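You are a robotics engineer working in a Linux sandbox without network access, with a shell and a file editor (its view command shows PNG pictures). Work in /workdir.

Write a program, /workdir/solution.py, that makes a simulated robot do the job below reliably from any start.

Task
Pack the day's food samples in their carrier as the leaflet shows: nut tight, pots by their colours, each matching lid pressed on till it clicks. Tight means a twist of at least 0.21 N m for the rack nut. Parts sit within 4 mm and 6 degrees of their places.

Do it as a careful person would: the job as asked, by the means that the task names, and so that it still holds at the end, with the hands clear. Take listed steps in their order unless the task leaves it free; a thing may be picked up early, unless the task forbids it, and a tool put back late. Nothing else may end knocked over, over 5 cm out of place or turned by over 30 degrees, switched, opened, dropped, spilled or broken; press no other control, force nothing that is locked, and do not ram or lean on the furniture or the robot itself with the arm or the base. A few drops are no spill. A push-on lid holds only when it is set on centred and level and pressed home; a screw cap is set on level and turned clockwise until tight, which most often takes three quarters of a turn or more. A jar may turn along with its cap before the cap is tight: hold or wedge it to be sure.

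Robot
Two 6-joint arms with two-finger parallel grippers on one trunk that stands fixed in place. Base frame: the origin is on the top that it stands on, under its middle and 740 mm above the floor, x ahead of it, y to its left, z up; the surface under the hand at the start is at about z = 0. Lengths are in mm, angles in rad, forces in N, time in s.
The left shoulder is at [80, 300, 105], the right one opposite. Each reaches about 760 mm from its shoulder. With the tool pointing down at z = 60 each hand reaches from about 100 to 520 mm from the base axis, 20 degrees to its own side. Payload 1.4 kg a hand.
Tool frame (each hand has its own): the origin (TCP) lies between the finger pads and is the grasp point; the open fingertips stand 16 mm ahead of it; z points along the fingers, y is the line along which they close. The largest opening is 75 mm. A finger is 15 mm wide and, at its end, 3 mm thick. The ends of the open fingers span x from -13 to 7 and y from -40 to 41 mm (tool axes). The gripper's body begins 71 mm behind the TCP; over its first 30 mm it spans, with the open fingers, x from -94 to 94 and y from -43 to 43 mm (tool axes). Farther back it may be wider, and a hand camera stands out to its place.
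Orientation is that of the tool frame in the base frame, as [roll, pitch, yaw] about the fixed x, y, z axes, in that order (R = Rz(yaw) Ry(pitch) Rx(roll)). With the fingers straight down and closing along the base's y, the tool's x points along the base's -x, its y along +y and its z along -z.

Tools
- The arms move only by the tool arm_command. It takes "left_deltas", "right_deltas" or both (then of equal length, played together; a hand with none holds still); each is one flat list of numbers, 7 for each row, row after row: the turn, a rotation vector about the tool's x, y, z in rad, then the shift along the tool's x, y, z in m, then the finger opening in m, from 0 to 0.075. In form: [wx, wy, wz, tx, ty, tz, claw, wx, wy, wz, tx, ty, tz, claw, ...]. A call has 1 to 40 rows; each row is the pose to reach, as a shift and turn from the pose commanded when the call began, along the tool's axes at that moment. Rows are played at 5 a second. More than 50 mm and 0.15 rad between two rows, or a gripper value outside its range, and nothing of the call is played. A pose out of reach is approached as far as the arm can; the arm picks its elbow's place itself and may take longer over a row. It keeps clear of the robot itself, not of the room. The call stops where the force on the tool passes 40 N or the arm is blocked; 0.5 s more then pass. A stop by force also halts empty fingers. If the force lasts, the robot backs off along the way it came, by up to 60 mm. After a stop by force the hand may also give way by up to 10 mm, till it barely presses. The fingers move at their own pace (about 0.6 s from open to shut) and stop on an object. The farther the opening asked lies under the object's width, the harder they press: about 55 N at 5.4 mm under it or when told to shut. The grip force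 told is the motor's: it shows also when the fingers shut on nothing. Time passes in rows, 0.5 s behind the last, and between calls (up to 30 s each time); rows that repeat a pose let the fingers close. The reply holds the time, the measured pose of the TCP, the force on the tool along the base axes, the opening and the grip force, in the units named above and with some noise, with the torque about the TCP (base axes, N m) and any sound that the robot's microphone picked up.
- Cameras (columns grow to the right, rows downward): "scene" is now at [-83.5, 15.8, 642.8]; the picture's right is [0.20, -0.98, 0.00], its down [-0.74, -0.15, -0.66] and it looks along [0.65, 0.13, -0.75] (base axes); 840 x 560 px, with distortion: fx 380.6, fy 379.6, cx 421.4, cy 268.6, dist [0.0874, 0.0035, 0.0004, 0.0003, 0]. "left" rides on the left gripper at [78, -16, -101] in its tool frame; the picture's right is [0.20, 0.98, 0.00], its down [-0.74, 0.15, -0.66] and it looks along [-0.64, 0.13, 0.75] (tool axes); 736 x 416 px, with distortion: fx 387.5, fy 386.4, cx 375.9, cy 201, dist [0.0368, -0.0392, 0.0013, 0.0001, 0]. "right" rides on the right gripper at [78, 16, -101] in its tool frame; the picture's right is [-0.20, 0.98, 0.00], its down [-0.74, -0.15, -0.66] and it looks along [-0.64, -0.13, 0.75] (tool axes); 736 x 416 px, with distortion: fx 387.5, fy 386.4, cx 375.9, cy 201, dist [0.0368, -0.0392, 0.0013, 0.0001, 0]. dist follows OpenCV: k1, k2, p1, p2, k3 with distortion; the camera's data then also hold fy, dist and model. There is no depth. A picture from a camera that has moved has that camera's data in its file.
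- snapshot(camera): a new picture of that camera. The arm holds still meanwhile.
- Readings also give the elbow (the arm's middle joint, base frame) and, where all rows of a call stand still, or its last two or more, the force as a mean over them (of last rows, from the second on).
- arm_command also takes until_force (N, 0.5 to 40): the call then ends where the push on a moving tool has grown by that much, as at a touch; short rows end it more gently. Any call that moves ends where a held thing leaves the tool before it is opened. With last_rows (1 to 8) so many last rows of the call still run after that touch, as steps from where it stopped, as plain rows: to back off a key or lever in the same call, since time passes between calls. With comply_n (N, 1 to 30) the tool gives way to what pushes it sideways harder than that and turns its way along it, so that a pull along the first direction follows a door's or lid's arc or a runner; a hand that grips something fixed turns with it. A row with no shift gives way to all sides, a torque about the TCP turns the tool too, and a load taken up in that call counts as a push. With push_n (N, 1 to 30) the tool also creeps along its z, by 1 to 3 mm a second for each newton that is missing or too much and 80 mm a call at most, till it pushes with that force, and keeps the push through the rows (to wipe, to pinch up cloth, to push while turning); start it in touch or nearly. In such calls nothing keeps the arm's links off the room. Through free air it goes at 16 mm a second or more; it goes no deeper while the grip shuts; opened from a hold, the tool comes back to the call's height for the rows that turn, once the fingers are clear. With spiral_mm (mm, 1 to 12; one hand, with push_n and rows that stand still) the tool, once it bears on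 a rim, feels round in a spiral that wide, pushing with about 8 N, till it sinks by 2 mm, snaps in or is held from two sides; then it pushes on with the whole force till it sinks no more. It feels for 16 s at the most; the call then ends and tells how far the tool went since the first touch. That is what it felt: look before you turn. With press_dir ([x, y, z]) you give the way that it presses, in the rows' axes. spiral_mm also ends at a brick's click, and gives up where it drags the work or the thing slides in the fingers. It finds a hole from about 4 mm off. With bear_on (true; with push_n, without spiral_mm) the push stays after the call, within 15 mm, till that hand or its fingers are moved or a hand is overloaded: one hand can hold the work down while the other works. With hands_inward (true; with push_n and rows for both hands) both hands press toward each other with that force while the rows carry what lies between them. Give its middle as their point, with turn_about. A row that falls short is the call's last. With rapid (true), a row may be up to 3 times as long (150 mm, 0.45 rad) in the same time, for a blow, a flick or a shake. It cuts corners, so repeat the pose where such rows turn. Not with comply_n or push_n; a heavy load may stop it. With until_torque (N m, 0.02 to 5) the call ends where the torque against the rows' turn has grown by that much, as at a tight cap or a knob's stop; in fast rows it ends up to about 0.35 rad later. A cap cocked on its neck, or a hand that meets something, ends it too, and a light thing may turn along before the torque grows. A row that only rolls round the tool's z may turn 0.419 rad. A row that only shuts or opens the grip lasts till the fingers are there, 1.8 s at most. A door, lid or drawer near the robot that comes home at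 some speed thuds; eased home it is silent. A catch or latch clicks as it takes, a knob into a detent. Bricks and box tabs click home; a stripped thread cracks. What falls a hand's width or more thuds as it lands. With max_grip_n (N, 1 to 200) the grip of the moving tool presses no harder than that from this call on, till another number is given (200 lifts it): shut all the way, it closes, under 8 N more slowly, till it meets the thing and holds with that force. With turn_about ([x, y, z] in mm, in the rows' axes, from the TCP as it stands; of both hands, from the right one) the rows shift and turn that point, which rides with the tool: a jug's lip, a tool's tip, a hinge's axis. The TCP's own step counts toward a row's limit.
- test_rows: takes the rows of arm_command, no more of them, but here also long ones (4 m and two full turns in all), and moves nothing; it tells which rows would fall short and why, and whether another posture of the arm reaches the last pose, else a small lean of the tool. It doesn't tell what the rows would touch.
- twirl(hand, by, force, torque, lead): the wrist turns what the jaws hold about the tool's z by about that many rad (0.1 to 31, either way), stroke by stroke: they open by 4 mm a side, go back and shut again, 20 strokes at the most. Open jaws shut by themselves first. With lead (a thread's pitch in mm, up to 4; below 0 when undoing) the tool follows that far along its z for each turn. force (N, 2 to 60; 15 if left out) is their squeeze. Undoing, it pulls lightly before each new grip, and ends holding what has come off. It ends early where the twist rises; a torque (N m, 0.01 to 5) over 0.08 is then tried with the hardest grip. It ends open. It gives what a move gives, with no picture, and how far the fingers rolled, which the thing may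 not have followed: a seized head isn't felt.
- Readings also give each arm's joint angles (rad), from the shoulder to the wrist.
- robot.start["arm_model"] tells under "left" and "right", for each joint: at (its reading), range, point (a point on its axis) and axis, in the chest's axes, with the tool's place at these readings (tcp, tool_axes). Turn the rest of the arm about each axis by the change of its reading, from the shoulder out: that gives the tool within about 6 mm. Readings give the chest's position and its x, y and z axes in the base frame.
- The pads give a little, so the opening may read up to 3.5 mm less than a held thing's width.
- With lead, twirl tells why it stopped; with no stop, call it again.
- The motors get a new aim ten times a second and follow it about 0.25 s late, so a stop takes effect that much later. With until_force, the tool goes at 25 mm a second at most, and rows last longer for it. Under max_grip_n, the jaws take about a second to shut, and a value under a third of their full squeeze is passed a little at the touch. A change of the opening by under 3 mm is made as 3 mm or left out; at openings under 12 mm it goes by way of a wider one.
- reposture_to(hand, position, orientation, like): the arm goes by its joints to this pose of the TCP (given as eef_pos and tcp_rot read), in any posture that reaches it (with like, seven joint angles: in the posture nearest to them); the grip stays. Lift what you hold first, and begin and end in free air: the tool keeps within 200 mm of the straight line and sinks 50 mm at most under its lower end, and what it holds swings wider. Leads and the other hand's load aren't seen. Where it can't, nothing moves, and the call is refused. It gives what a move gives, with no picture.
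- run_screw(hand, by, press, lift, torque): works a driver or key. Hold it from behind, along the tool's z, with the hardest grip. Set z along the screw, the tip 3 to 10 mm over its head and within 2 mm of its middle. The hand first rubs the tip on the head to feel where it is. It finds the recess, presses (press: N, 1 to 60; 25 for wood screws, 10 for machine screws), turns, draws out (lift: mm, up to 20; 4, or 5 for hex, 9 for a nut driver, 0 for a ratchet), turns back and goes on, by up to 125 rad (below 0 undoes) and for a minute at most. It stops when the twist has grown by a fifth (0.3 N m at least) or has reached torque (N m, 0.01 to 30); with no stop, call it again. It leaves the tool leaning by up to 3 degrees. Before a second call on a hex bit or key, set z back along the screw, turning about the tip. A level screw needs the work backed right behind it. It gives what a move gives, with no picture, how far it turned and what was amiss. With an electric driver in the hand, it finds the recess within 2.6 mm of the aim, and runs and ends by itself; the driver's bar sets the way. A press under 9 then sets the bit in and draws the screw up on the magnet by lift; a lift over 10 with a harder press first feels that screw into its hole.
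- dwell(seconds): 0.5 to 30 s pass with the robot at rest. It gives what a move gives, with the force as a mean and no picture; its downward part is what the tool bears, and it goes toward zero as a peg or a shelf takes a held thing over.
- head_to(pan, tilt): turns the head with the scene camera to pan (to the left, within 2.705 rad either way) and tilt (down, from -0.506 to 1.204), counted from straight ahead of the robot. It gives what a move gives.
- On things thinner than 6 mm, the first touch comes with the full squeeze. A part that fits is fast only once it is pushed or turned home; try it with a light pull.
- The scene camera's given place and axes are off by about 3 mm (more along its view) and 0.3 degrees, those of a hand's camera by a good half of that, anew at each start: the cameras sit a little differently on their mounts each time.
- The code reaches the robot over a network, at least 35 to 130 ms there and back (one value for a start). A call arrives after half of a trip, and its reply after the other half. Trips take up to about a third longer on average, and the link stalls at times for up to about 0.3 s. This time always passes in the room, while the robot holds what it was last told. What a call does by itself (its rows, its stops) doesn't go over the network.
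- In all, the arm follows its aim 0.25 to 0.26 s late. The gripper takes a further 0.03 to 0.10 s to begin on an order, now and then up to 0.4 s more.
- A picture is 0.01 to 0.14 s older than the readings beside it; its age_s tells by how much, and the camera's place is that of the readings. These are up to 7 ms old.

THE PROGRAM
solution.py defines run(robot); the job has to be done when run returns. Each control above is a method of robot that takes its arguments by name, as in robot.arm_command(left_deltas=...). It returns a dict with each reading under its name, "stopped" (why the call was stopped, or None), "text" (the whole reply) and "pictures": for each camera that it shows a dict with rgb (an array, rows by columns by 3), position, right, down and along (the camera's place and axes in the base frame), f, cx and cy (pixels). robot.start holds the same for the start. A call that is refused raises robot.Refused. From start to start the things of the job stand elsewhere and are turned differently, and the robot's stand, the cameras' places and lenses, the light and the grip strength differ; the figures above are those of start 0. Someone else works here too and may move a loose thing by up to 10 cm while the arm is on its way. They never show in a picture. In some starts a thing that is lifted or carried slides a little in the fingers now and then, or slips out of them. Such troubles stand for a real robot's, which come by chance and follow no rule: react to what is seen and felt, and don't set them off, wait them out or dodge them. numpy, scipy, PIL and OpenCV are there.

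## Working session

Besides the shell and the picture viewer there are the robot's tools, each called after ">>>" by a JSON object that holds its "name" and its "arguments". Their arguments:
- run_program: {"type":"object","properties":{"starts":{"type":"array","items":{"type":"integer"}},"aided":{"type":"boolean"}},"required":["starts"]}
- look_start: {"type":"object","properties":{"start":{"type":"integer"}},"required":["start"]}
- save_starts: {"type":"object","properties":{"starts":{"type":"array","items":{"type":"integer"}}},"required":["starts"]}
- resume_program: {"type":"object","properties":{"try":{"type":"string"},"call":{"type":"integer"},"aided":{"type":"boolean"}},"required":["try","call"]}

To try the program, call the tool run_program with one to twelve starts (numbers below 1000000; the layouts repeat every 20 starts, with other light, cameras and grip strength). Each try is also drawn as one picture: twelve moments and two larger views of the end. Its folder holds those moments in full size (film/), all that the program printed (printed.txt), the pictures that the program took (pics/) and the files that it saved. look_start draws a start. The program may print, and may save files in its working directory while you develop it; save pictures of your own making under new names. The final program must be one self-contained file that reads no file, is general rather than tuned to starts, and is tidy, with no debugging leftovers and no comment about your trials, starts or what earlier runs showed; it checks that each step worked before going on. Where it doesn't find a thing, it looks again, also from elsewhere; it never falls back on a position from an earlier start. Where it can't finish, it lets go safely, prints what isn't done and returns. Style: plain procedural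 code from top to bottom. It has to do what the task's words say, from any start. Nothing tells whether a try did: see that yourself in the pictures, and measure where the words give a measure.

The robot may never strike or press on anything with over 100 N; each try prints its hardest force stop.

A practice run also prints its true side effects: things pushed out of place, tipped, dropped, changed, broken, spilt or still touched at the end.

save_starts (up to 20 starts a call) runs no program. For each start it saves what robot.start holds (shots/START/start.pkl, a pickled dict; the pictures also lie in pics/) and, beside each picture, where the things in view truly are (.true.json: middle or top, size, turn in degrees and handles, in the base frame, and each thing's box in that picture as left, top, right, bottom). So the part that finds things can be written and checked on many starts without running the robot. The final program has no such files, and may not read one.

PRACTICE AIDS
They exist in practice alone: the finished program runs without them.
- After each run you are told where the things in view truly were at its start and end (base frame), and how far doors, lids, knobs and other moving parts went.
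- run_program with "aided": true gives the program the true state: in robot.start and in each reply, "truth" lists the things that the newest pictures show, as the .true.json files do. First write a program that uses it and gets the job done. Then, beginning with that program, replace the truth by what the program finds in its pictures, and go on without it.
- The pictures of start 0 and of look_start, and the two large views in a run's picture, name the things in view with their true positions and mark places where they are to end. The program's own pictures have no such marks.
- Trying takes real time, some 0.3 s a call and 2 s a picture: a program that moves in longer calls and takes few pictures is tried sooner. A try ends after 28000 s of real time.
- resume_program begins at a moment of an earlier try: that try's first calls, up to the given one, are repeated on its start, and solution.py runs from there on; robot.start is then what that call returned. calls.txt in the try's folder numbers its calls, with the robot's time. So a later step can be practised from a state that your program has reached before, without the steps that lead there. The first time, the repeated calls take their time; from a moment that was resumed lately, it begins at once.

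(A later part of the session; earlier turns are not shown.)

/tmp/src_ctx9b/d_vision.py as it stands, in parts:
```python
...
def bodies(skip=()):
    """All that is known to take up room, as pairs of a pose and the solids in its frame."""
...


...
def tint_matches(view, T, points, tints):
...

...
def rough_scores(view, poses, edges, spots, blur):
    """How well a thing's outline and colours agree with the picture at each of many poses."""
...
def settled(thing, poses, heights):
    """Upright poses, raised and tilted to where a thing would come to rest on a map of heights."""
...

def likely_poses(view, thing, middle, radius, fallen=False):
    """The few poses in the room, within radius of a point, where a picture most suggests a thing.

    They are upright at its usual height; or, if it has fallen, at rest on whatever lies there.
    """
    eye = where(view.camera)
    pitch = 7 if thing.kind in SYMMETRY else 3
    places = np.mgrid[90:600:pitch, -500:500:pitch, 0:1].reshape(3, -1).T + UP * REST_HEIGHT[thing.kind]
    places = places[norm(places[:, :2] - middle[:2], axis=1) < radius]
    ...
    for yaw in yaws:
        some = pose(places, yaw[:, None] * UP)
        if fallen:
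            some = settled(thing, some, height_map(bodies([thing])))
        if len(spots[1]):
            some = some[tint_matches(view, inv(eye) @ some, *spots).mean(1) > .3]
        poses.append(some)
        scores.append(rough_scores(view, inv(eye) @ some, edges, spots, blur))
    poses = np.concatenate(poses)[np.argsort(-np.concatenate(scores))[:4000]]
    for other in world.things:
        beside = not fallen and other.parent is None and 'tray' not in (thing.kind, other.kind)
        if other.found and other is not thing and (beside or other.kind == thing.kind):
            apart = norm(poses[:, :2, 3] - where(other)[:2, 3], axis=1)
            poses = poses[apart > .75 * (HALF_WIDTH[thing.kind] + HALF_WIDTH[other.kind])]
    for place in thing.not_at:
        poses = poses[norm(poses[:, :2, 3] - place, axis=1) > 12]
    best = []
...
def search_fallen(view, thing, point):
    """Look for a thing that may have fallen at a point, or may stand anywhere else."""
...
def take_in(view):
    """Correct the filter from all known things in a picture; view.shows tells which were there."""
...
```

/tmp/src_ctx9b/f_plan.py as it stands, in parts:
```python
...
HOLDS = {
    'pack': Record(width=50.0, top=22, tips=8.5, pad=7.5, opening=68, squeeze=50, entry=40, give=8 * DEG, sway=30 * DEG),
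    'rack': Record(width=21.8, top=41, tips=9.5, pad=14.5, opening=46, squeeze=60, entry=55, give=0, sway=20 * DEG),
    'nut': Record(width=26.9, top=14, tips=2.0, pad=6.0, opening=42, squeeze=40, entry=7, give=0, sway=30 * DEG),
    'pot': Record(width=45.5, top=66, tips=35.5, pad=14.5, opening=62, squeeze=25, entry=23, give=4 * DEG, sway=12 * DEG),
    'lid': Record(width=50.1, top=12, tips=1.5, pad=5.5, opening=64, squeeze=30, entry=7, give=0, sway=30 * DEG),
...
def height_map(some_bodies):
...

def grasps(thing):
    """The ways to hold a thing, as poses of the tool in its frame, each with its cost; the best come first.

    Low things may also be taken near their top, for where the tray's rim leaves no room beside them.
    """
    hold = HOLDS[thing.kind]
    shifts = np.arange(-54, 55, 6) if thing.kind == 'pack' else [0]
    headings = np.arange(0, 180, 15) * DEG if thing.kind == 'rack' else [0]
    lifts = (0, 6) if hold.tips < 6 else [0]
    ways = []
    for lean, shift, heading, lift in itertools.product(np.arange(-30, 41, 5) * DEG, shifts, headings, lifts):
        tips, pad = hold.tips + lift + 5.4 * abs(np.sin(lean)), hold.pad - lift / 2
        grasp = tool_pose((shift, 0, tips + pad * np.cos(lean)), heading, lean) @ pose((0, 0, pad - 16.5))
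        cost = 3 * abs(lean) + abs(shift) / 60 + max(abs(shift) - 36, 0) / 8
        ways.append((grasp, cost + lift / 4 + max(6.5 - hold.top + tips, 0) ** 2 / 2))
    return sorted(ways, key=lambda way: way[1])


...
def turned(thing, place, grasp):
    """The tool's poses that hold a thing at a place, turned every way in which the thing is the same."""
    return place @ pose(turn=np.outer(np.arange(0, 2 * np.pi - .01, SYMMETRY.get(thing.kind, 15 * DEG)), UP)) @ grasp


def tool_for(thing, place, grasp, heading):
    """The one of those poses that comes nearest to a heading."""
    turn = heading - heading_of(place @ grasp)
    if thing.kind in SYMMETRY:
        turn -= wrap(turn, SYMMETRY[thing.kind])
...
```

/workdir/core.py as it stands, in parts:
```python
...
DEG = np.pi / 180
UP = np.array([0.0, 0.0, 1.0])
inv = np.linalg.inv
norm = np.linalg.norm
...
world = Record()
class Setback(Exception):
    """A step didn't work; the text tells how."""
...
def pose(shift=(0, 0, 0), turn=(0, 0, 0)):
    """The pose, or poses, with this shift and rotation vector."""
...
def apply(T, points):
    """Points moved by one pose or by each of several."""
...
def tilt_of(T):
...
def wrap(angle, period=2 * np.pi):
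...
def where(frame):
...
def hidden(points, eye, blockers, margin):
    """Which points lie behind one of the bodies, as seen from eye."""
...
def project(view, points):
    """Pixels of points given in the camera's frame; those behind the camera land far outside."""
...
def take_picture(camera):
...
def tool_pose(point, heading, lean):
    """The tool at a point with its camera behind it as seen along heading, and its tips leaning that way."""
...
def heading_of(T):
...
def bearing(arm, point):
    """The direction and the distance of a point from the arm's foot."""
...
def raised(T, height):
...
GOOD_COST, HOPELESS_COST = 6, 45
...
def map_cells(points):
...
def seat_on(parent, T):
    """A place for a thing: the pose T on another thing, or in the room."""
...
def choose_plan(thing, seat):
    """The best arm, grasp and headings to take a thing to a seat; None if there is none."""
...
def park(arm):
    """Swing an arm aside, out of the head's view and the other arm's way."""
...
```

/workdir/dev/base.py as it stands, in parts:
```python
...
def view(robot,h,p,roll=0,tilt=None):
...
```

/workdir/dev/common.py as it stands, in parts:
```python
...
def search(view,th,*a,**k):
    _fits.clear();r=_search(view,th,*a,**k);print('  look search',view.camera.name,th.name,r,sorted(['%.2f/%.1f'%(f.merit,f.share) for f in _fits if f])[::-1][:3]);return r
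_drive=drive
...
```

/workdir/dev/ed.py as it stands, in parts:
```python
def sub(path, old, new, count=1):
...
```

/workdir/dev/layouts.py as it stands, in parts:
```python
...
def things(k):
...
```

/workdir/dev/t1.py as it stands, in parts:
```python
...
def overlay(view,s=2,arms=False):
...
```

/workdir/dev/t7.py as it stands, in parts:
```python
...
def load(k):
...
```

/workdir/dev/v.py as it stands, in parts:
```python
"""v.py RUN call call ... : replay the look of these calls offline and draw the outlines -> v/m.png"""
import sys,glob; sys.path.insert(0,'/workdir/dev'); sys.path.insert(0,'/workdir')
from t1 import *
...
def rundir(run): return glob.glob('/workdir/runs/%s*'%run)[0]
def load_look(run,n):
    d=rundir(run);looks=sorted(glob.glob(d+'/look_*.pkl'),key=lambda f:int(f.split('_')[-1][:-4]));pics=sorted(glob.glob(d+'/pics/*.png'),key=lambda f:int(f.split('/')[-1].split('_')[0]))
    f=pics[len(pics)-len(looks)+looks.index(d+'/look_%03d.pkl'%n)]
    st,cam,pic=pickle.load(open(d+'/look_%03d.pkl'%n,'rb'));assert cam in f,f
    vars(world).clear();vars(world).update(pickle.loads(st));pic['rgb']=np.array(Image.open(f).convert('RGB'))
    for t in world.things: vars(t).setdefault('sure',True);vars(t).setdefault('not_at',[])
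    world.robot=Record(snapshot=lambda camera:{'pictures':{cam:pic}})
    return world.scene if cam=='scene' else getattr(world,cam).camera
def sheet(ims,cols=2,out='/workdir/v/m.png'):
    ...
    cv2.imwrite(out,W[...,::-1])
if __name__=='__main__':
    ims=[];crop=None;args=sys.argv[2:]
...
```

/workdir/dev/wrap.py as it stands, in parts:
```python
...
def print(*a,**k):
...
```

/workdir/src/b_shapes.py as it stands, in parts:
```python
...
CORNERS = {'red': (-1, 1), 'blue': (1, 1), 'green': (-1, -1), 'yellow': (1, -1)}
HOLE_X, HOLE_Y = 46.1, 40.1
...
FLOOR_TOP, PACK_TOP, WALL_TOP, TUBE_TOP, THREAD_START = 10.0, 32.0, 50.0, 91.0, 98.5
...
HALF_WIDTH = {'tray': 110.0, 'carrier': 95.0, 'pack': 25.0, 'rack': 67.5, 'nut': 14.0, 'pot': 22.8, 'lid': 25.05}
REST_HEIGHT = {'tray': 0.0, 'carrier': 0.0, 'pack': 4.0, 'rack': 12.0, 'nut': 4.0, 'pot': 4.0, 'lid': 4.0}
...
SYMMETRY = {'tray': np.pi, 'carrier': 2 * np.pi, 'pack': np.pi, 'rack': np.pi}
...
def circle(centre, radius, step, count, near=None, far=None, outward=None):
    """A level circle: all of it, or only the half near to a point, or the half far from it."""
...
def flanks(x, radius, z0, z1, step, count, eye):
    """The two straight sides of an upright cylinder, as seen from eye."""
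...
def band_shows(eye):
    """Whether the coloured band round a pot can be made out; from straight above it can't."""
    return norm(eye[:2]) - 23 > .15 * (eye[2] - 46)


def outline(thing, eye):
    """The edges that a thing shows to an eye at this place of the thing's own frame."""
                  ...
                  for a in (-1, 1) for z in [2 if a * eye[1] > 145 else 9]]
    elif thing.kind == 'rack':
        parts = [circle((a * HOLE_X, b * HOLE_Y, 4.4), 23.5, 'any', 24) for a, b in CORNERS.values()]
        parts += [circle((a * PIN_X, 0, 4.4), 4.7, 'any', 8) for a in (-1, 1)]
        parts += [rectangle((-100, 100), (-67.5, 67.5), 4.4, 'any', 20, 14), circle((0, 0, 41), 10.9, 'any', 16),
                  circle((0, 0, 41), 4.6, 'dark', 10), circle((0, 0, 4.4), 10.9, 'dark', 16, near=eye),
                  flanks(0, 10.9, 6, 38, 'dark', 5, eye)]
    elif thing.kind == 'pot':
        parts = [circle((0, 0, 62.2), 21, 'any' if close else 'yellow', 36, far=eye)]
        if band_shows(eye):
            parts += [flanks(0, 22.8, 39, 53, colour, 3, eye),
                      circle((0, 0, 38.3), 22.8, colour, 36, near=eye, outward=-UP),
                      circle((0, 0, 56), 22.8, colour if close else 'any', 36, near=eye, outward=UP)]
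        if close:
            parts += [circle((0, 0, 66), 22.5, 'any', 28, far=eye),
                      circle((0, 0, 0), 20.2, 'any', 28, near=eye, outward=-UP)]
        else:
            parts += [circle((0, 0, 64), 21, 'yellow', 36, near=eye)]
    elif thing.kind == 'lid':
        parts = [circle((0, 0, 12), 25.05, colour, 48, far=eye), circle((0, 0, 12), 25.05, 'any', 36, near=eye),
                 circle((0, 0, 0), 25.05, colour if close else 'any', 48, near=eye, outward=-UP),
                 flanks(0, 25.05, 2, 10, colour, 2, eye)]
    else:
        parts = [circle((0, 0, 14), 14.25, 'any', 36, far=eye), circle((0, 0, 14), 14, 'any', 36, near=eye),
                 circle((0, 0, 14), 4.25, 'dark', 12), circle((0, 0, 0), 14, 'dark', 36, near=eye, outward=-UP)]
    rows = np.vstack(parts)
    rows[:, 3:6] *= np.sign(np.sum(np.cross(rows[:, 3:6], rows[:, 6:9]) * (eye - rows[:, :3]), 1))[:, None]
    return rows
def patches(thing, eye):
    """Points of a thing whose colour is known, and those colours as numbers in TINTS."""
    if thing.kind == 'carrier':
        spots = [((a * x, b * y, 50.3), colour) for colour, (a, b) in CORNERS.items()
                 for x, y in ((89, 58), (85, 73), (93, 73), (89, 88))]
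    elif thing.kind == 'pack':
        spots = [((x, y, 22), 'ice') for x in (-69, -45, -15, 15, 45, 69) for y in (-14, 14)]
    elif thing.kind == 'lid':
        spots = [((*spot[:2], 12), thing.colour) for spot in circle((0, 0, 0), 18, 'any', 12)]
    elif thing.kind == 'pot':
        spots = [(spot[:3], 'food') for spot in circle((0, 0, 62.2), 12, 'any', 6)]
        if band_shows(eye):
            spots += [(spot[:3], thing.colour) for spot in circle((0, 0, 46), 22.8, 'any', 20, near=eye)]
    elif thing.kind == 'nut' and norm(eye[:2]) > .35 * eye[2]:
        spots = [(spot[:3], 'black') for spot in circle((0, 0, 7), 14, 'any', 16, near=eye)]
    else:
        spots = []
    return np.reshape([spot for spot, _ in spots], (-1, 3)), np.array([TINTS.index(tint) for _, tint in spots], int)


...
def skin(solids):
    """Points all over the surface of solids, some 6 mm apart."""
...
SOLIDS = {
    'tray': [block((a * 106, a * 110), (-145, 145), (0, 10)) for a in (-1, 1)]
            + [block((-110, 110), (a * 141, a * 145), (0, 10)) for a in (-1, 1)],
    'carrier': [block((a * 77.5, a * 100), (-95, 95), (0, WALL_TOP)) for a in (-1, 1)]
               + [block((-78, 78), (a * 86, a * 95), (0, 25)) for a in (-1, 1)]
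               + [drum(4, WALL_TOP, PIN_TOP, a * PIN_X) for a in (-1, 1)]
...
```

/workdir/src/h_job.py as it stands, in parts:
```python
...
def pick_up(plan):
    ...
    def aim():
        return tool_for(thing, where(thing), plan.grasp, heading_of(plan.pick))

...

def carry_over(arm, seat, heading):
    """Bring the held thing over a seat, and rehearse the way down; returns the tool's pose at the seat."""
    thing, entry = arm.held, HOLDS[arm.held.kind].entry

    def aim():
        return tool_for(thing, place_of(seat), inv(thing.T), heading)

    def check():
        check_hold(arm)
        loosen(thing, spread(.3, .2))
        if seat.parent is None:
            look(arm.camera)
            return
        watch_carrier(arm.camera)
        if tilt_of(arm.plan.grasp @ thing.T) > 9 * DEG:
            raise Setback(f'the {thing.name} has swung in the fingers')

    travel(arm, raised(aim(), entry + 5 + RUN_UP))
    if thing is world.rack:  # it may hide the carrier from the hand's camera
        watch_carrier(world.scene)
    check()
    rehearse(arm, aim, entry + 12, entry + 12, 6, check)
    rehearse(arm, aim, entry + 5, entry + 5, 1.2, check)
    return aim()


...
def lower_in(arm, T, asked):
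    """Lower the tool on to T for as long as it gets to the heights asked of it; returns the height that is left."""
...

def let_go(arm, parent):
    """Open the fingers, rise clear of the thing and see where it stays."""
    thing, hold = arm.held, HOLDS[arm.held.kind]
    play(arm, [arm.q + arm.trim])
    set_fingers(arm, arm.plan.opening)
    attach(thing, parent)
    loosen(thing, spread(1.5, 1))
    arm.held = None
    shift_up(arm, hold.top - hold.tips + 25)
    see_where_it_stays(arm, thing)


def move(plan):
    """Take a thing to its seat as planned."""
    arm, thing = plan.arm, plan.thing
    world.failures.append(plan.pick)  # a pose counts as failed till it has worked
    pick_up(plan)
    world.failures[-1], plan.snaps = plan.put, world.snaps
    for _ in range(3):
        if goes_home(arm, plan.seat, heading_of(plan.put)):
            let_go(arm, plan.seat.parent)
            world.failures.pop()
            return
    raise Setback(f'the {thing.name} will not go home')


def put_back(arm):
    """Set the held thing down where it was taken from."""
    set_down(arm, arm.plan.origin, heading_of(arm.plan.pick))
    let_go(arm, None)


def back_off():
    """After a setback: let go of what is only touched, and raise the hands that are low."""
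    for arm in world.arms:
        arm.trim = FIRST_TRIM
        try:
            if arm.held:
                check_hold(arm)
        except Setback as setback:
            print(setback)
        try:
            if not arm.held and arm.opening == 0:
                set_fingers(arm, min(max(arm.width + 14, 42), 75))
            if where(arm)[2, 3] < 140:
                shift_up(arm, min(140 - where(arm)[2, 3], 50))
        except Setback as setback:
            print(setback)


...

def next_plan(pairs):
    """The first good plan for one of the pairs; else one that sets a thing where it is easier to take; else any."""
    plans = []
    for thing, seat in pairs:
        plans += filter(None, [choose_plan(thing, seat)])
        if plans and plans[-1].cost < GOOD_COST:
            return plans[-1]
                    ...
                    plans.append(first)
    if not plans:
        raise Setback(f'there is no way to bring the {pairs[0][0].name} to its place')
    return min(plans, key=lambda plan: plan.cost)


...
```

View /workdir/v/m.png

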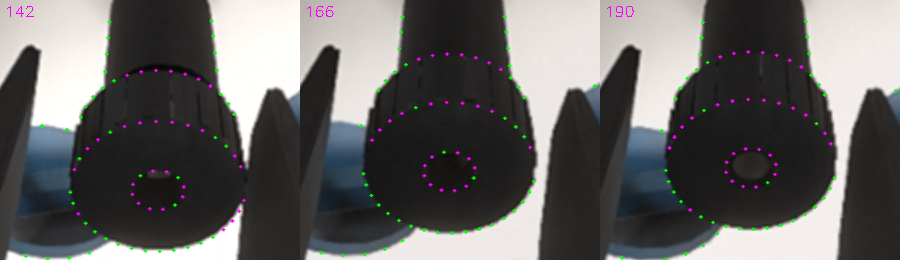

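```bash
cd /workdir; python - <<'E'
import sys; sys.path.insert(0,'dev')
from ed import sub
sub('src/h_job.py','''def back_off():''','''def clear_hand(arm):
    """Set down what a hand still holds, where it came from or else on whatever is under it, and move aside."""
    try:
        if arm.held:
            put_back(arm)
    except Setback as setback:
        print(setback)
    if arm.held:
        lower_in(arm, raised(where(arm), -where(arm.held)[2, 3]), np.inf)
        let_go(arm, None)
    park(arm)


def back_off():''')
sub('src/h_job.py','''            if arm.held:
                put_back(arm)
            park(arm)
        except Setback as setback:
            undone''','''            clear_hand(arm)
        except Setback as setback:
            undone''')
E
dev/build.sh; cp -r src /tmp/src_ctx10a
cat > dev/t33.py <<'E'
"""crops of lying pots"""
import sys,re; sys.path.insert(0,'/workdir/dev'); sys.path.insert(0,'/workdir')
from v import *
CASES=[('031_start42','red',335,1055,(401,-200,26)),('032_start33','red',474,669,(301,-294,26)),('032_start45','green',320,532,(343,-186,26)),('032_start47','green',382,565,(371,-216,26)),('034_start100','blue',298,518,(246,-92,29))]
def looks(run,a,b): return [n for n in sorted(int(f.split('_')[-1][:-4]) for f in glob.glob(rundir(run)+'/look_*.pkl')) if a<=n<=b]
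if __name__=='__main__':
    ims=[]
    for run,c,a,b,P in CASES:
        k=0;sc=0
        for n in looks(run,a,b):
            cam=load_look(run,n);v=take_picture(cam);p=apply(inv(where(cam)),[np.add(P,(2,5,0))])[0];u=project(v,p)
            H,W=v.image.shape[:2];r=int(387*60/p[2]) if p[2]>50 else 999
            if cam is world.scene and sc: continue
            if r<u[0]<W-r and r*.6<u[1]<H-r*.6 and not hidden(np.array([P],float),where(cam)[:3,3],v.arms,5)[0]:
                sc+=cam is world.scene
                im=cv2.getRectSubPix(v.lens['rgb'],(2*r,2*r),tuple(map(float,u)));im=cv2.resize(im,(250,250),interpolation=cv2.INTER_CUBIC);cv2.putText(im,'%s %d'%(run[-4:],n),(4,16),0,.5,(255,0,255),1);ims.append(im);k+=1
                if k==6: break
        ims+=[np.zeros((250,250,3),np.uint8)]*(6-k)
    sheet(ims,6)
E
python dev/t33.py
```

```text
(no output)
```

View /workdir/v/m.png

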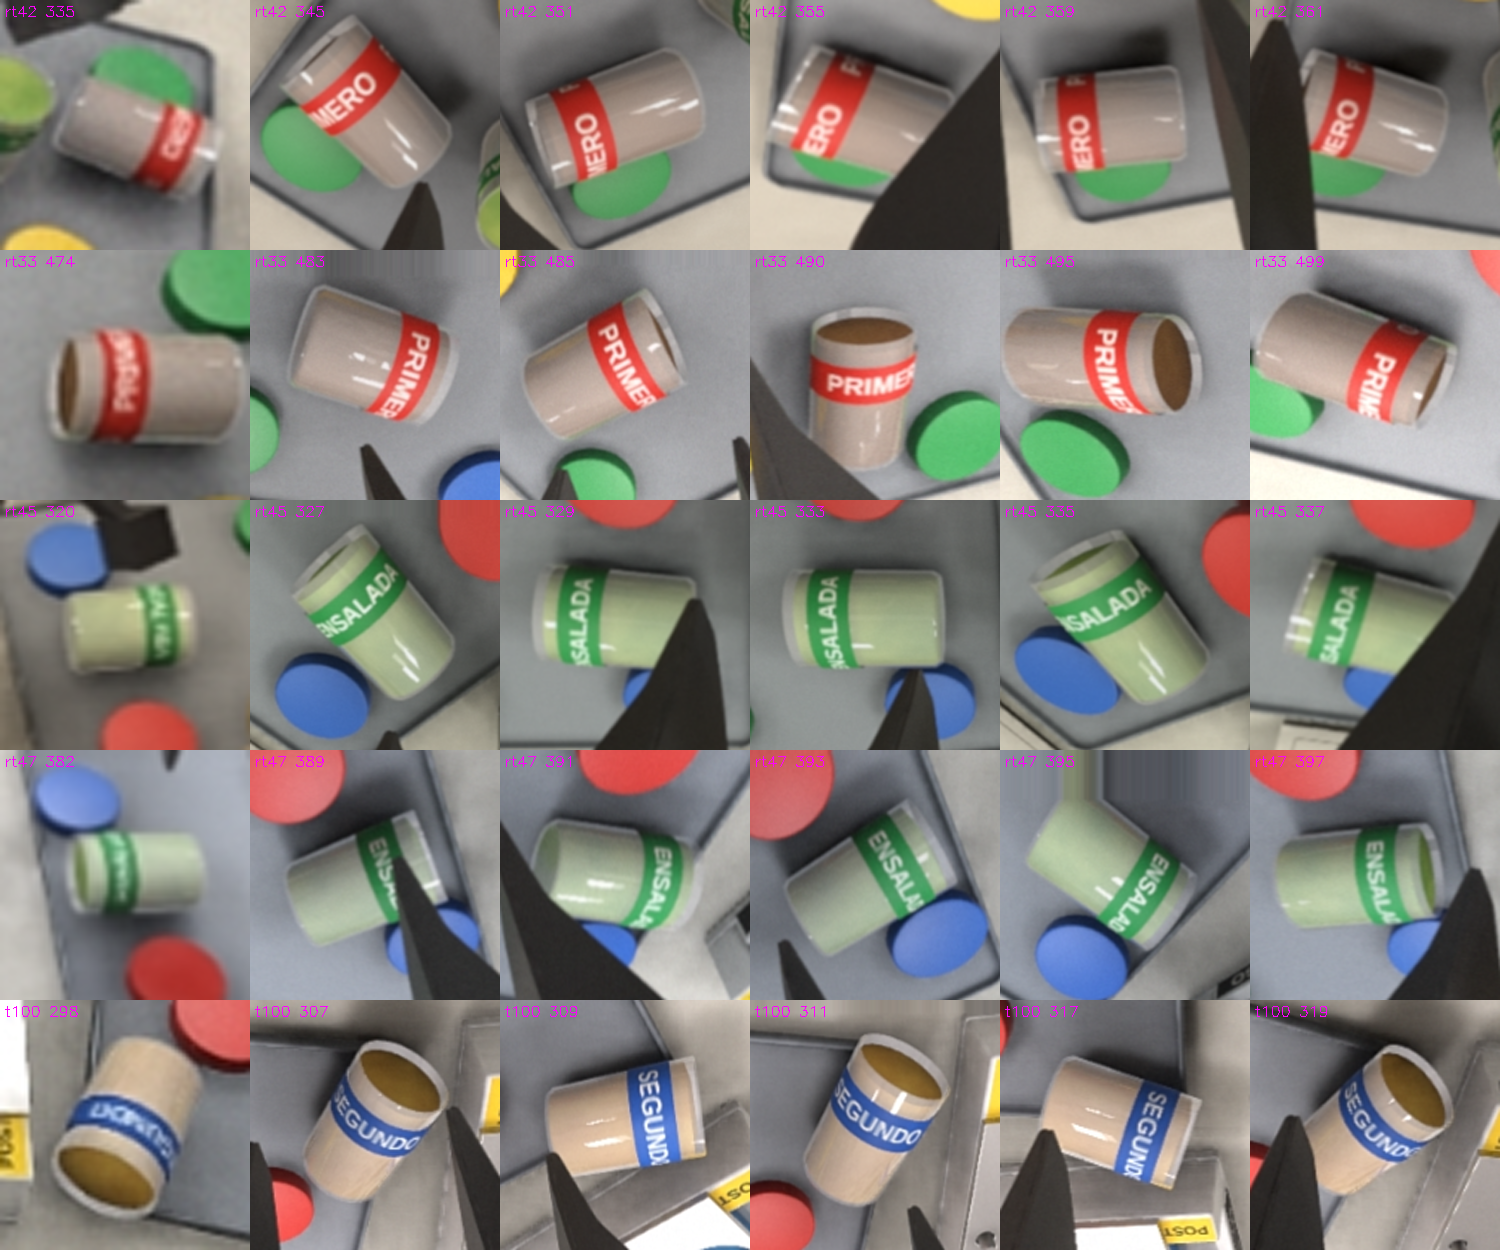

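```bash
cd /workdir; python - <<'E'
import sys; sys.path.insert(0,'dev')
from ed import sub
B='src/b_shapes.py'
sub(B,'''    return norm(eye[:2]) - 23 > .15 * (eye[2] - 46)

''','''    return norm(eye[:2]) - 23 > .15 * abs(eye[2] - 46)


def food_shows(eye):
    return eye[2] - 66 > .3 * norm(eye[:2])


def pot_outline(colour, eye, close):
    parts = []
    if band_shows(eye):
        parts += [flanks(0, 22.8, 39, 53, colour, 3, eye),
                  circle((0, 0, 38.3), 22.8, colour, 36, near=eye, outward=-UP),
                  circle((0, 0, 56), 22.8, colour if close else 'any', 36, near=eye, outward=UP)]
    if not food_shows(eye):
        side = {'near' if eye[2] > 0 else 'far': eye}
        return parts + [flanks(0, 21, 6, 34, 'any', 9, eye), circle((0, 0, 0), 20.2, 'any', 36, **side),
                        circle((0, 0, 66), 22.5, 'any', 20, near=eye)]
    parts += [circle((0, 0, 62.2), 21, 'any' if close else 'yellow', 36, far=eye)]
    if close:
        return parts + [circle((0, 0, 66), 22.5, 'any', 28, far=eye), circle((0, 0, 0), 20.2, 'any', 28, near=eye)]
    return parts + [circle((0, 0, 64), 21, 'yellow', 36, near=eye)]

''')
s=open(B).read()
a=s.index("        parts = [circle((0, 0, 62.2), 21, 'any' if close else 'yellow', 36, far=eye)]\n        if band_shows");b=s.index("    elif thing.kind == 'lid':\n        parts")
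open(B,'w').write(s[:a]+"        parts = pot_outline(colour, eye, close)\n"+s[b:])
sub(B,"""for spot in circle((0, 0, 62.2), 12, 'any', 6)]""","""for spot in circle((0, 0, 62.2), 12, 'any', 6) if food_shows(eye)]""")
D='src/d_vision.py'
s=open(D).read()
a=s.index("def likely_poses(");b=s.index("    poses = np.concatenate(poses)[np.argsort")
open(D,'w').write(s[:a]+'''def facing(poses, eye):
    """Poses of a round thing, each turned about its axis till its x points to the eye."""
    x, y, _ = apply(inv(poses), [eye])[:, 0].T
    return poses @ pose(turn=np.outer(np.arctan2(y, x), UP))


def stances(thing, places, eye, fallen):
    """For each way in which a thing may stand, its poses at all the places.

    It is upright at its usual height; if it has fallen, it rests on whatever lies there, and a pot may be on its side.
    """
    if thing.kind in SYMMETRY:
        yaws = np.arange(0, SYMMETRY[thing.kind], (2 if thing.kind == 'tray' else 6) * DEG)
        stacks = [pose(places, yaw * UP) for yaw in yaws]
    else:
        stacks = [facing(pose(places), eye)]
    if fallen:
        heights = height_map(bodies([thing]))
        stacks = [settled(thing, poses, heights) for poses in stacks]
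    if fallen and thing.kind == 'pot':
        lying = pose((-47, 0, 23), (0, 87 * DEG, 0))
        stacks += [facing(pose(places, yaw * UP) @ lying, eye) for yaw in np.arange(0, 360, 12) * DEG]
    return stacks


def likely_poses(view, thing, middle, radius, fallen=False):
    """The few poses in the room, within radius of a point, where a picture most suggests a thing."""
    camera = where(view.camera)
    eye, pitch = camera[:3, 3], 7 if thing.kind in SYMMETRY else 3
    places = np.mgrid[90:600:pitch, -500:500:pitch, 0:1].reshape(3, -1).T + UP * REST_HEIGHT[thing.kind]
    places = places[norm(places[:, :2] - middle[:2], axis=1) < radius]
    pixels = project(view, apply(inv(camera), places))
    places = places[np.all((pixels > 0) & (pixels < view.image.shape[1::-1]), 1)]
    if not len(places):
        return []
    blur = max(1, .45 * pitch * view.lens['f'] / np.median(norm(eye - places, axis=1)))
    poses, scores = [np.zeros((0, 4, 4))], [[]]
    for some in filter(len, stances(thing, places, eye, fallen)):
        usual_eye = np.array([1, 1, 5e3]) if thing.kind in SYMMETRY else np.median(apply(inv(some), [eye])[:, 0], 0)
        edges, spots = outline(thing, usual_eye), patches(thing, usual_eye)
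        if len(spots[1]):
            some = some[tint_matches(view, inv(camera) @ some, *spots).mean(1) > .3]
        poses.append(some)
        scores.append(rough_scores(view, inv(camera) @ some, edges, spots, blur))
'''+s[b:])
F='src/f_plan.py'
sub(F,'''    hold = HOLDS[thing.kind]
    shifts =''','''    hold = HOLDS[thing.kind]
    if lies(thing):
        return [(tool_pose((0, 0, 47), 0, lean * DEG) @ pose((0, 0, pad - 16.5)), (13 - pad) / 5)
                for pad in (13, 7) for lean in (45, -45, 55, -55, 65, -65)]
    shifts =''')
sub(F,'''def grasps(thing):''','''def lies(thing):
    return tilt_of(where(thing)) > 60 * DEG


def grasps(thing):''')
sub(F,'''    Low things may also be taken near their top, for where the tray's rim leaves no room beside them.
''','''    Low things may also be taken near their top, for where the tray's rim leaves no room beside them.
    A pot on its side is taken aslant from its mouth, so that the hand can stand it up.
''')
sub(F,'''    return place @ pose(turn=np.outer(np.arange(0, 2 * np.pi - .01, SYMMETRY.get(thing.kind, 15 * DEG)), UP)) @ grasp


def tool_for(thing, place, grasp, heading):
    """The one of those poses that comes nearest to a heading."""
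    turn = heading - heading_of(place @ grasp)
''','''    first = 0 if thing.kind in SYMMETRY else np.arctan2(place[2, 1], place[2, 0])
    turns = first + np.arange(0, 2 * np.pi - .01, SYMMETRY.get(thing.kind, 15 * DEG))
    return place @ pose(turn=np.outer(turns, UP)) @ grasp


def tool_for(thing, place, grasp, planned):
    """Of all those ways, the pose that comes nearest to a planned one."""
    change = inv(place) @ planned @ inv(grasp)
    turn = np.arctan2(change[1, 0] - change[0, 1], change[0, 0] + change[1, 1])
''')
H='src/h_job.py'
s=open(H).read()
s=s.replace("heading_of(plan.pick))","plan.pick)").replace("heading_of(plan.put))","plan.put)").replace("heading_of(arm.plan.pick))","arm.plan.pick)")
a=s.index("def carry_over");b=s.index("def let_go")
s=s[:a]+s[a:b].replace("heading","planned")+s[b:]
open(H,'w').write(s)
E
dev/build.sh; grep -n "heading\|planned" src/h_job.py; sed -i 's/heading/planned/g; s/planned_of/heading_of/g' dev/common.py dev/x15.py; grep -n "planned" dev/common.py
cat > dev/t34.py <<'E'
"""search of lying pots offline"""
import sys,re; sys.path.insert(0,'/workdir/dev'); sys.path.insert(0,'/workdir')
from t33 import *
import multiprocessing as mp
fits=[];_m=core.match
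def match(*a): f=_m(*a);fits.append(f);return f
core.match=match
def one(case):
    run,c,a,b,P=case;out=[];ims=[]
    for n in looks(run,a,b):
        cam=load_look(run,n);v=take_picture(cam);p=apply(inv(where(cam)),[np.add(P,(2,5,0))])[0];u=project(v,p)
        H,W=v.image.shape[:2];r=int(387*60/p[2]) if p[2]>50 else 999
        if not(r<u[0]<W-r and r*.6<u[1]<H-r*.6) or hidden(np.array([P],float),where(cam)[:3,3],v.arms,5)[0]: continue
        if cam is world.scene and any('scene' in o for o in out): continue
        th=world.pots[c];th.found=False;th.not_at=[];take_in(v);fits.clear();t=time.time()
        ok=search_fallen(v,th,np.add(P,(40,-30,0)));T=where(th);mid=apply(T,[(0,0,33)])[0]
        out.append('%s %d %s %s mid %s dir %.0f tilt %.0f %s %.1fs'%(run,n,cam.name,ok,(mid-P).round(),np.degrees(np.arctan2(T[1,2],T[0,2])),tilt_of(T)/DEG,sorted(['%.2f/%.1f'%(f.merit,f.share) for f in fits if f])[::-1][:4],time.time()-t))
        im=cv2.getRectSubPix(overlay(v,3),(6*r,6*r),tuple(map(float,3*u)));im=cv2.resize(im,(300,300),interpolation=cv2.INTER_AREA);cv2.putText(im,'%s %d'%(run[-4:],n),(4,16),0,.5,(255,0,255),1);ims.append(im)
        if len(out)==5: break
    return out,ims
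if __name__=='__main__':
    with mp.Pool(2) as p: R=p.map(one,CASES)
    for o,_ in R: print('\n'.join(o))
    sheet(sum([i for _,i in R],[]),5)
E
time python dev/t34.py
```

```text
4:    """Grip a thing as planned."""
47:def carry_over(arm, seat, planned):
52:        return tool_for(thing, place_of(seat), inv(thing.T), planned)
73:def slant_in(arm, seat, planned):
82:    come_down(arm, carry_over(arm, slanted(4, 0, 7), planned), HOLDS['pack'].entry + 5, 30)
84:    poses = [tool_for(pack, place_of(slanted(*stage)), inv(pack.T), planned) for stage in stages]
114:def set_down(arm, seat, planned):
118:        asked = slant_in(arm, seat, planned)
121:        come_down(arm, carry_over(arm, seat, planned), entry + 5, asked)
122:    T = tool_for(thing, place_of(seat), inv(thing.T), planned)
156:def goes_home(arm, seat, planned):
158:    down = set_down(arm, seat, planned)
177:    """Take a thing to its seat as planned."""
236:    """The arm, the lean and the row of headings that give the longest easy stroke round the stud."""
240:        headings = direction + np.arange(102, -103, -6) * DEG
241:        poses = tool_pose(stud, headings, lean)
246:            ways += [(len(run) - 40 * lean - distance / 50, arm, lean, headings[run])] * bool(good and len(run) > 5)
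261:    arm, lean, headings = plan_strokes()
263:    def aim(heading=headings[0]):
264:        return tool_pose(apply(where(world.carrier), [NUT_GRIP])[0], heading, lean)
275:    for _ in range(int(9 * 2 * np.pi / np.ptp(headings)) + 1):
279:        parts = 1 if nut.T[2, 3] > TUBE_TOP + 1.6 else len(headings) // 3
280:        for part in np.array_split(headings[1:], parts):
286:        nut.T[2, 3] = max(nut.T[2, 3] - THREAD_PITCH * (headings[0] - part[-1]) / (2 * np.pi), TUBE_TOP)
294:        drive(arm, joint_path(arm, aim(headings[::-1])))
19:def set_down(arm,seat,planned):
20:    ok=_set_down(arm,seat,planned)
60:def slant_in(arm,seat,planned):
61:    a=_slant_in(arm,seat,planned);r=world.robot.log[-1][3];P=place_of(seat);far=np.sign(P[:3,0]@(P-arm.foot)[:3,3]);print('  lower_in slanted: off',((inv(P)@where(arm.held))[:3,3]*(far,far,1)).round(1),'F',r[arm.name+'_force']);return a
031_start42 335 scene True mid [-7.  2.  6.] dir -102 tilt 89 ['0.80/0.9', '0.75/0.9', '0.56/0.9', '0.52/1.0'] 1.3s
031_start42 345 right True mid [-5. -1.  3.] dir -103 tilt 87 ['0.91/0.9', '0.45/0.9', '0.34/0.9', '0.28/1.0'] 1.2s
031_start42 351 right True mid [-5. -2.  3.] dir -103 tilt 88 ['0.92/1.0', '0.68/1.0', '0.62/0.8', '0.41/1.0'] 1.8s
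031_start42 355 right True mid [-9.  1.  2.] dir -101 tilt 88 ['0.71/0.8', '0.65/0.7', '0.63/0.8', '0.53/0.6'] 1.7s
031_start42 359 right True mid [-4.  0.  1.] dir -102 tilt 88 ['0.85/1.0', '0.62/0.7', '0.58/1.0', '0.55/1.0'] 1.3s
032_start33 474 scene True mid [-4.  1.  2.] dir 87 tilt 88 ['0.93/1.0', '0.85/1.0', '0.51/1.0', '0.34/1.0'] 1.4s
032_start33 483 right True mid [-5. -1.  1.] dir 83 tilt 90 ['0.94/1.0', '0.51/0.5', '0.47/1.0', '0.29/0.9'] 1.2s
032_start33 485 right True mid [-6. -0.  2.] dir 84 tilt 89 ['0.87/1.0', '0.50/0.9', '0.40/1.0', '0.33/1.0'] 1.2s
032_start33 490 right True mid [-5. -1.  1.] dir 84 tilt 90 ['0.94/0.9', '0.90/0.9', '0.51/0.6', '0.46/1.0'] 1.5s
032_start33 495 right True mid [-5. -1.  0.] dir 83 tilt 90 ['0.91/1.0', '0.84/1.0', '0.47/1.0', '0.35/1.0'] 1.2s
032_start45 320 scene True mid [-5.  5.  4.] dir -96 tilt 90 ['0.85/0.8', '0.44/0.9', '0.38/0.8', '0.38/0.7'] 2.0s
032_start45 327 right True mid [-5.  2.  6.] dir -95 tilt 87 ['0.73/1.0', '0.71/1.0', '0.60/0.8', '0.23/1.0'] 1.1s
032_start45 329 right True mid [-1.  4. -0.] dir -94 tilt 91 ['0.84/0.8', '0.40/1.0', '0.37/0.8', '0.20/1.0'] 1.5s
032_start45 333 right True mid [-1.  4. -0.] dir -94 tilt 91 ['0.92/0.9', '0.59/0.9', '0.54/1.0', '0.28/1.0'] 1.3s
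032_start45 335 right True mid [-2.  3.  3.] dir -96 tilt 90 ['0.85/1.0', '0.51/0.8', '0.24/1.0', '0.23/1.0'] 1.1s
032_start47 382 scene True mid [1. 3. 5.] dir 95 tilt 86 ['0.88/1.0', '0.74/1.0', '0.54/1.0', '0.36/1.0'] 1.1s
032_start47 389 right True mid [ 2. -0.  4.] dir 93 tilt 89 ['0.79/0.8', '0.26/0.8', '0.17/0.9', '0.14/0.7'] 1.2s
032_start47 391 right True mid [ 4. -2.  1.] dir 92 tilt 90 ['0.89/0.8', '0.36/0.9', '0.33/0.9', '0.22/1.0'] 1.0s
032_start47 393 right True mid [ 4. -1.  0.] dir 92 tilt 90 ['0.88/1.0', '0.25/1.0', '0.18/0.7', '0.18/0.6'] 1.1s
032_start47 395 right True mid [ 4. -1.  0.] dir 92 tilt 90 ['0.91/0.9', '0.87/0.9', '0.68/0.9', '0.54/1.0'] 0.8s
034_start100 298 scene True mid [ 5.  2. -2.] dir 160 tilt 87 ['0.91/0.9', '0.59/1.0', '0.57/1.0', '0.49/1.0'] 0.9s
034_start100 307 right True mid [3. 4. 0.] dir 162 tilt 84 ['0.97/1.0', '0.95/1.0', '0.60/0.9', '0.36/0.9'] 0.9s
034_start100 309 right True mid [3. 3. 2.] dir 162 tilt 84 ['0.86/0.9', '0.75/0.9', '0.73/0.9', '0.44/1.0'] 0.8s
034_start100 311 right True mid [3. 3. 1.] dir 162 tilt 84 ['0.99/1.0', '0.97/1.0', '0.69/0.8', '0.39/1.0'] 0.9s
034_start100 317 right True mid [2. 3. 0.] dir 162 tilt 84 ['0.87/0.9', '0.64/0.9', '0.63/0.9', '0.52/1.0'] 0.8s
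real	0m27.715s
user	0m49.654s
sys	0m0.952s
```

```bash
cd /workdir; python - <<'E'
import sys; sys.path.insert(0,'dev')
from ed import sub
H='src/h_job.py'
s=open(H).read()
a=s.index("def next_plan(");b=s.index("    if not plans:\n        raise Setback(f'there is no way")
open(H,'w').write(s[:a]+'''def spare_places(thing):
    """Free seats for setting a thing down on its way: where its like have stood, and for a fallen pot all over the tray."""
    spots = [spot.seat for spot in world.vacated if spot.kind == thing.kind and spot.seat.T[2, 3] < 15]
    if lies(thing) and world.tray.found:
        spots += [seat_on(None, where(world.tray) @ pose((x, y, REST_HEIGHT['pot'])))
                  for x in (-75, -25, 25, 75) for y in (-110, -55, 0, 55, 110)]
    others = [where(other)[:3, 3] for other in world.things[1:-1] if other.found and not lies(other)]
    return [spot for spot in spots if norm(others - spot.T[:3, 3], axis=1).min() > 2 * HALF_WIDTH[thing.kind] + 7]


def next_plan(pairs):
    """The first good plan for one of the pairs; else one that sets a thing where it is easier to take; else any."""
    plans = []
    for thing, seat in pairs:
        plans += filter(None, [not lies(thing) and choose_plan(thing, seat)])
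        if plans and plans[-1].cost < GOOD_COST:
            return plans[-1]
    for thing, seat in pairs:
        for spot in spare_places(thing):
            first = choose_plan(thing, spot)
            before, thing.T = thing.T, inv(where(thing.parent)) @ spot.T
            second = first and choose_plan(thing, seat)
            thing.T = before
            if second:
                first.cost += second.cost + 2
                plans.append(first)
'''+s[b:])
E
dev/build.sh
cat > dev/t35.py <<'E'
"""feasibility of standing up a lying pot"""
import sys,re; sys.path.insert(0,'/workdir/dev'); sys.path.insert(0,'/workdir')
from v import *
import multiprocessing as mp
def states():
    out=[]
    for d in sorted(glob.glob('/workdir/runs/034_*')):
        for n,c in re.findall(r'== checkpoint (\d+) plan[^\n]*\nPLAN (\w+) pot',open(d+'/dev.txt').read()): out.append(('%s/state_%03d.pkl'%(d,int(n)),c))
    return out
def setup(k):
    rng=np.random.default_rng(k);S=states();f,c=S[rng.integers(len(S))]
    vars(world).clear();vars(world).update(pickle.load(open(f,'rb')));th=world.pots[c];P=where(th)
    world.vacated.append(Record(kind='pot',seat=seat_on(None,P)));H=height_map(bodies([th]));pts=skin(SOLIDS['pot'])
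    while True:
        yaw=rng.uniform(0,2*np.pi);T=pose(P[:3,3]+np.r_[rng.normal(size=2)*45+(0,25),22],yaw*UP)@pose((-33,0,0),(0,np.pi/2,0))
        q=apply(T,pts);cells=map_cells(q)
        if (H[cells[:,0],cells[:,1]]<q[:,2]+3).all() and world.surroundings[cells[:,0],cells[:,1]].max()<=0: break
    th.T=T;a,b=CORNERS[c];return th,seat_on(world.carrier,pose((a*HOLE_X,b*HOLE_Y,PACK_TOP))),yaw,f
def one(k):
    th,seat,yaw,f=setup(k);d,r=bearing(world.right,apply(th.T,[(0,0,47)])[0]);t=time.time()
    try:
        p=next_plan([(th,seat)]);res='%s lean %3.0f pad %2.0f open %.0f cost %4.1f tip %.0f %s'%(p.arm.name,np.degrees(np.arctan2(p.grasp[0,2],-p.grasp[2,2])),16.5-norm(p.grasp[:3,3]-(0,0,47)),p.opening,p.cost,p.way.tip/DEG,'TURN' if tilt_of(p.seat.T)>1 else '')
    except Setback as e: res='NONE'
    return round(wrap(yaw-d)/DEG),round(r),k,res,round(time.time()-t,1)
if __name__=='__main__':
    with mp.Pool(2) as p: R=p.map(one,range(int(sys.argv[1])),1)
    for r in sorted(R,key=lambda r:abs(r[0])): print('mouth %4d r %3d #%2d %s %ss'%r)
E
time python dev/t35.py 40
```

```text
mouth    1 r 423 #12 left lean -55 pad 13 open 52 cost 10.3 tip 4  8.1s
mouth    3 r 398 # 5 NONE 1.2s
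mouth   -6 r 206 #37 right lean  65 pad 13 open 62 cost  5.3 tip 0  10.8s
mouth   17 r 174 # 2 right lean  65 pad 13 open 62 cost  3.1 tip 0  7.2s
mouth   23 r 283 #35 right lean  65 pad 13 open 62 cost 10.0 tip 8  5.9s
mouth  -24 r 365 #25 NONE 1.4s
mouth   28 r 339 #21 right lean  65 pad 13 open 62 cost 12.1 tip 6  6.5s
mouth  -34 r 335 #27 NONE 2.7s
mouth   48 r 111 # 6 right lean  65 pad  7 open 62 cost  7.9 tip 0  9.3s
mouth  -49 r 290 # 7 right lean  65 pad  7 open 62 cost  7.4 tip 0  4.8s
mouth  -54 r 270 #22 right lean  65 pad  7 open 62 cost 11.0 tip 6  4.0s
mouth  -55 r 307 #10 right lean  65 pad  7 open 62 cost 11.9 tip 6  4.3s
mouth   56 r 200 # 3 right lean  65 pad  7 open 62 cost  5.5 tip 0  6.5s
mouth  -57 r 377 #28 right lean  65 pad  7 open 62 cost 17.3 tip 10  5.7s
mouth  -66 r 283 #19 NONE 1.2s
mouth  -71 r 308 #26 right lean  55 pad 13 open 62 cost 10.3 tip 10  4.8s
mouth  -72 r 368 # 8 right lean  65 pad  7 open 62 cost  8.9 tip 4  9.7s
mouth  -73 r 364 #34 right lean  65 pad  7 open 62 cost  8.0 tip 4  6.9s
mouth   76 r 367 # 0 right lean  65 pad  7 open 62 cost 45.4 tip 0  1.5s
mouth  -86 r 383 #15 right lean -55 pad 13 open 62 cost 11.8 tip 10  4.7s
mouth   94 r 174 #13 NONE 1.6s
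mouth  -98 r 167 #18 right lean -55 pad 13 open 62 cost  8.1 tip 0  7.4s
mouth -103 r 134 #14 right lean  65 pad  7 open 62 cost 12.3 tip 6  15.3s
mouth -106 r 105 #16 NONE 2.2s
mouth  108 r 165 # 1 right lean  65 pad  7 open 62 cost  5.3 tip 0  9.6s
mouth -125 r 279 # 9 right lean -45 pad  7 open 62 cost  5.9 tip 0  5.3s
mouth -125 r 222 #17 right lean -55 pad 13 open 62 cost  7.4 tip 0  14.1s
mouth -125 r 189 #20 right lean -55 pad  7 open 62 cost  8.8 tip 0  7.8s
mouth  127 r 236 #30 right lean -65 pad  7 open 62 cost 29.3 tip 0  6.2s
mouth -134 r 157 #31 right lean -55 pad 13 open 52 cost 10.3 tip 0  9.6s
mouth -135 r 319 #23 right lean -45 pad 13 open 62 cost  9.4 tip 2  5.0s
mouth -151 r 182 #36 right lean -55 pad 13 open 62 cost  8.9 tip 0  9.5s
mouth  154 r 196 #11 right lean -45 pad  7 open 62 cost  5.4 tip 0  8.7s
mouth  157 r 176 #24 right lean -55 pad  7 open 62 cost  5.0 tip 0  9.6s
mouth -161 r 336 #33 right lean -55 pad  7 open 52 cost 41.3 tip 12  5.6s
mouth -165 r 313 #32 right lean -65 pad  7 open 62 cost 40.3 tip 12  2.7s
mouth  170 r 163 #39 right lean  55 pad  7 open 62 cost 19.1 tip 10  8.4s
mouth  177 r 257 # 4 right lean -55 pad 13 open 62 cost 11.0 tip 0  11.9s
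mouth  178 r 262 #29 right lean -65 pad  7 open 52 cost 45.3 tip 8  1.9s
mouth  178 r 257 #38 right lean -55 pad  7 open 62 cost 42.5 tip 0  4.9s
real	2m10.571s
user	4m8.447s
sys	0m5.253s
```

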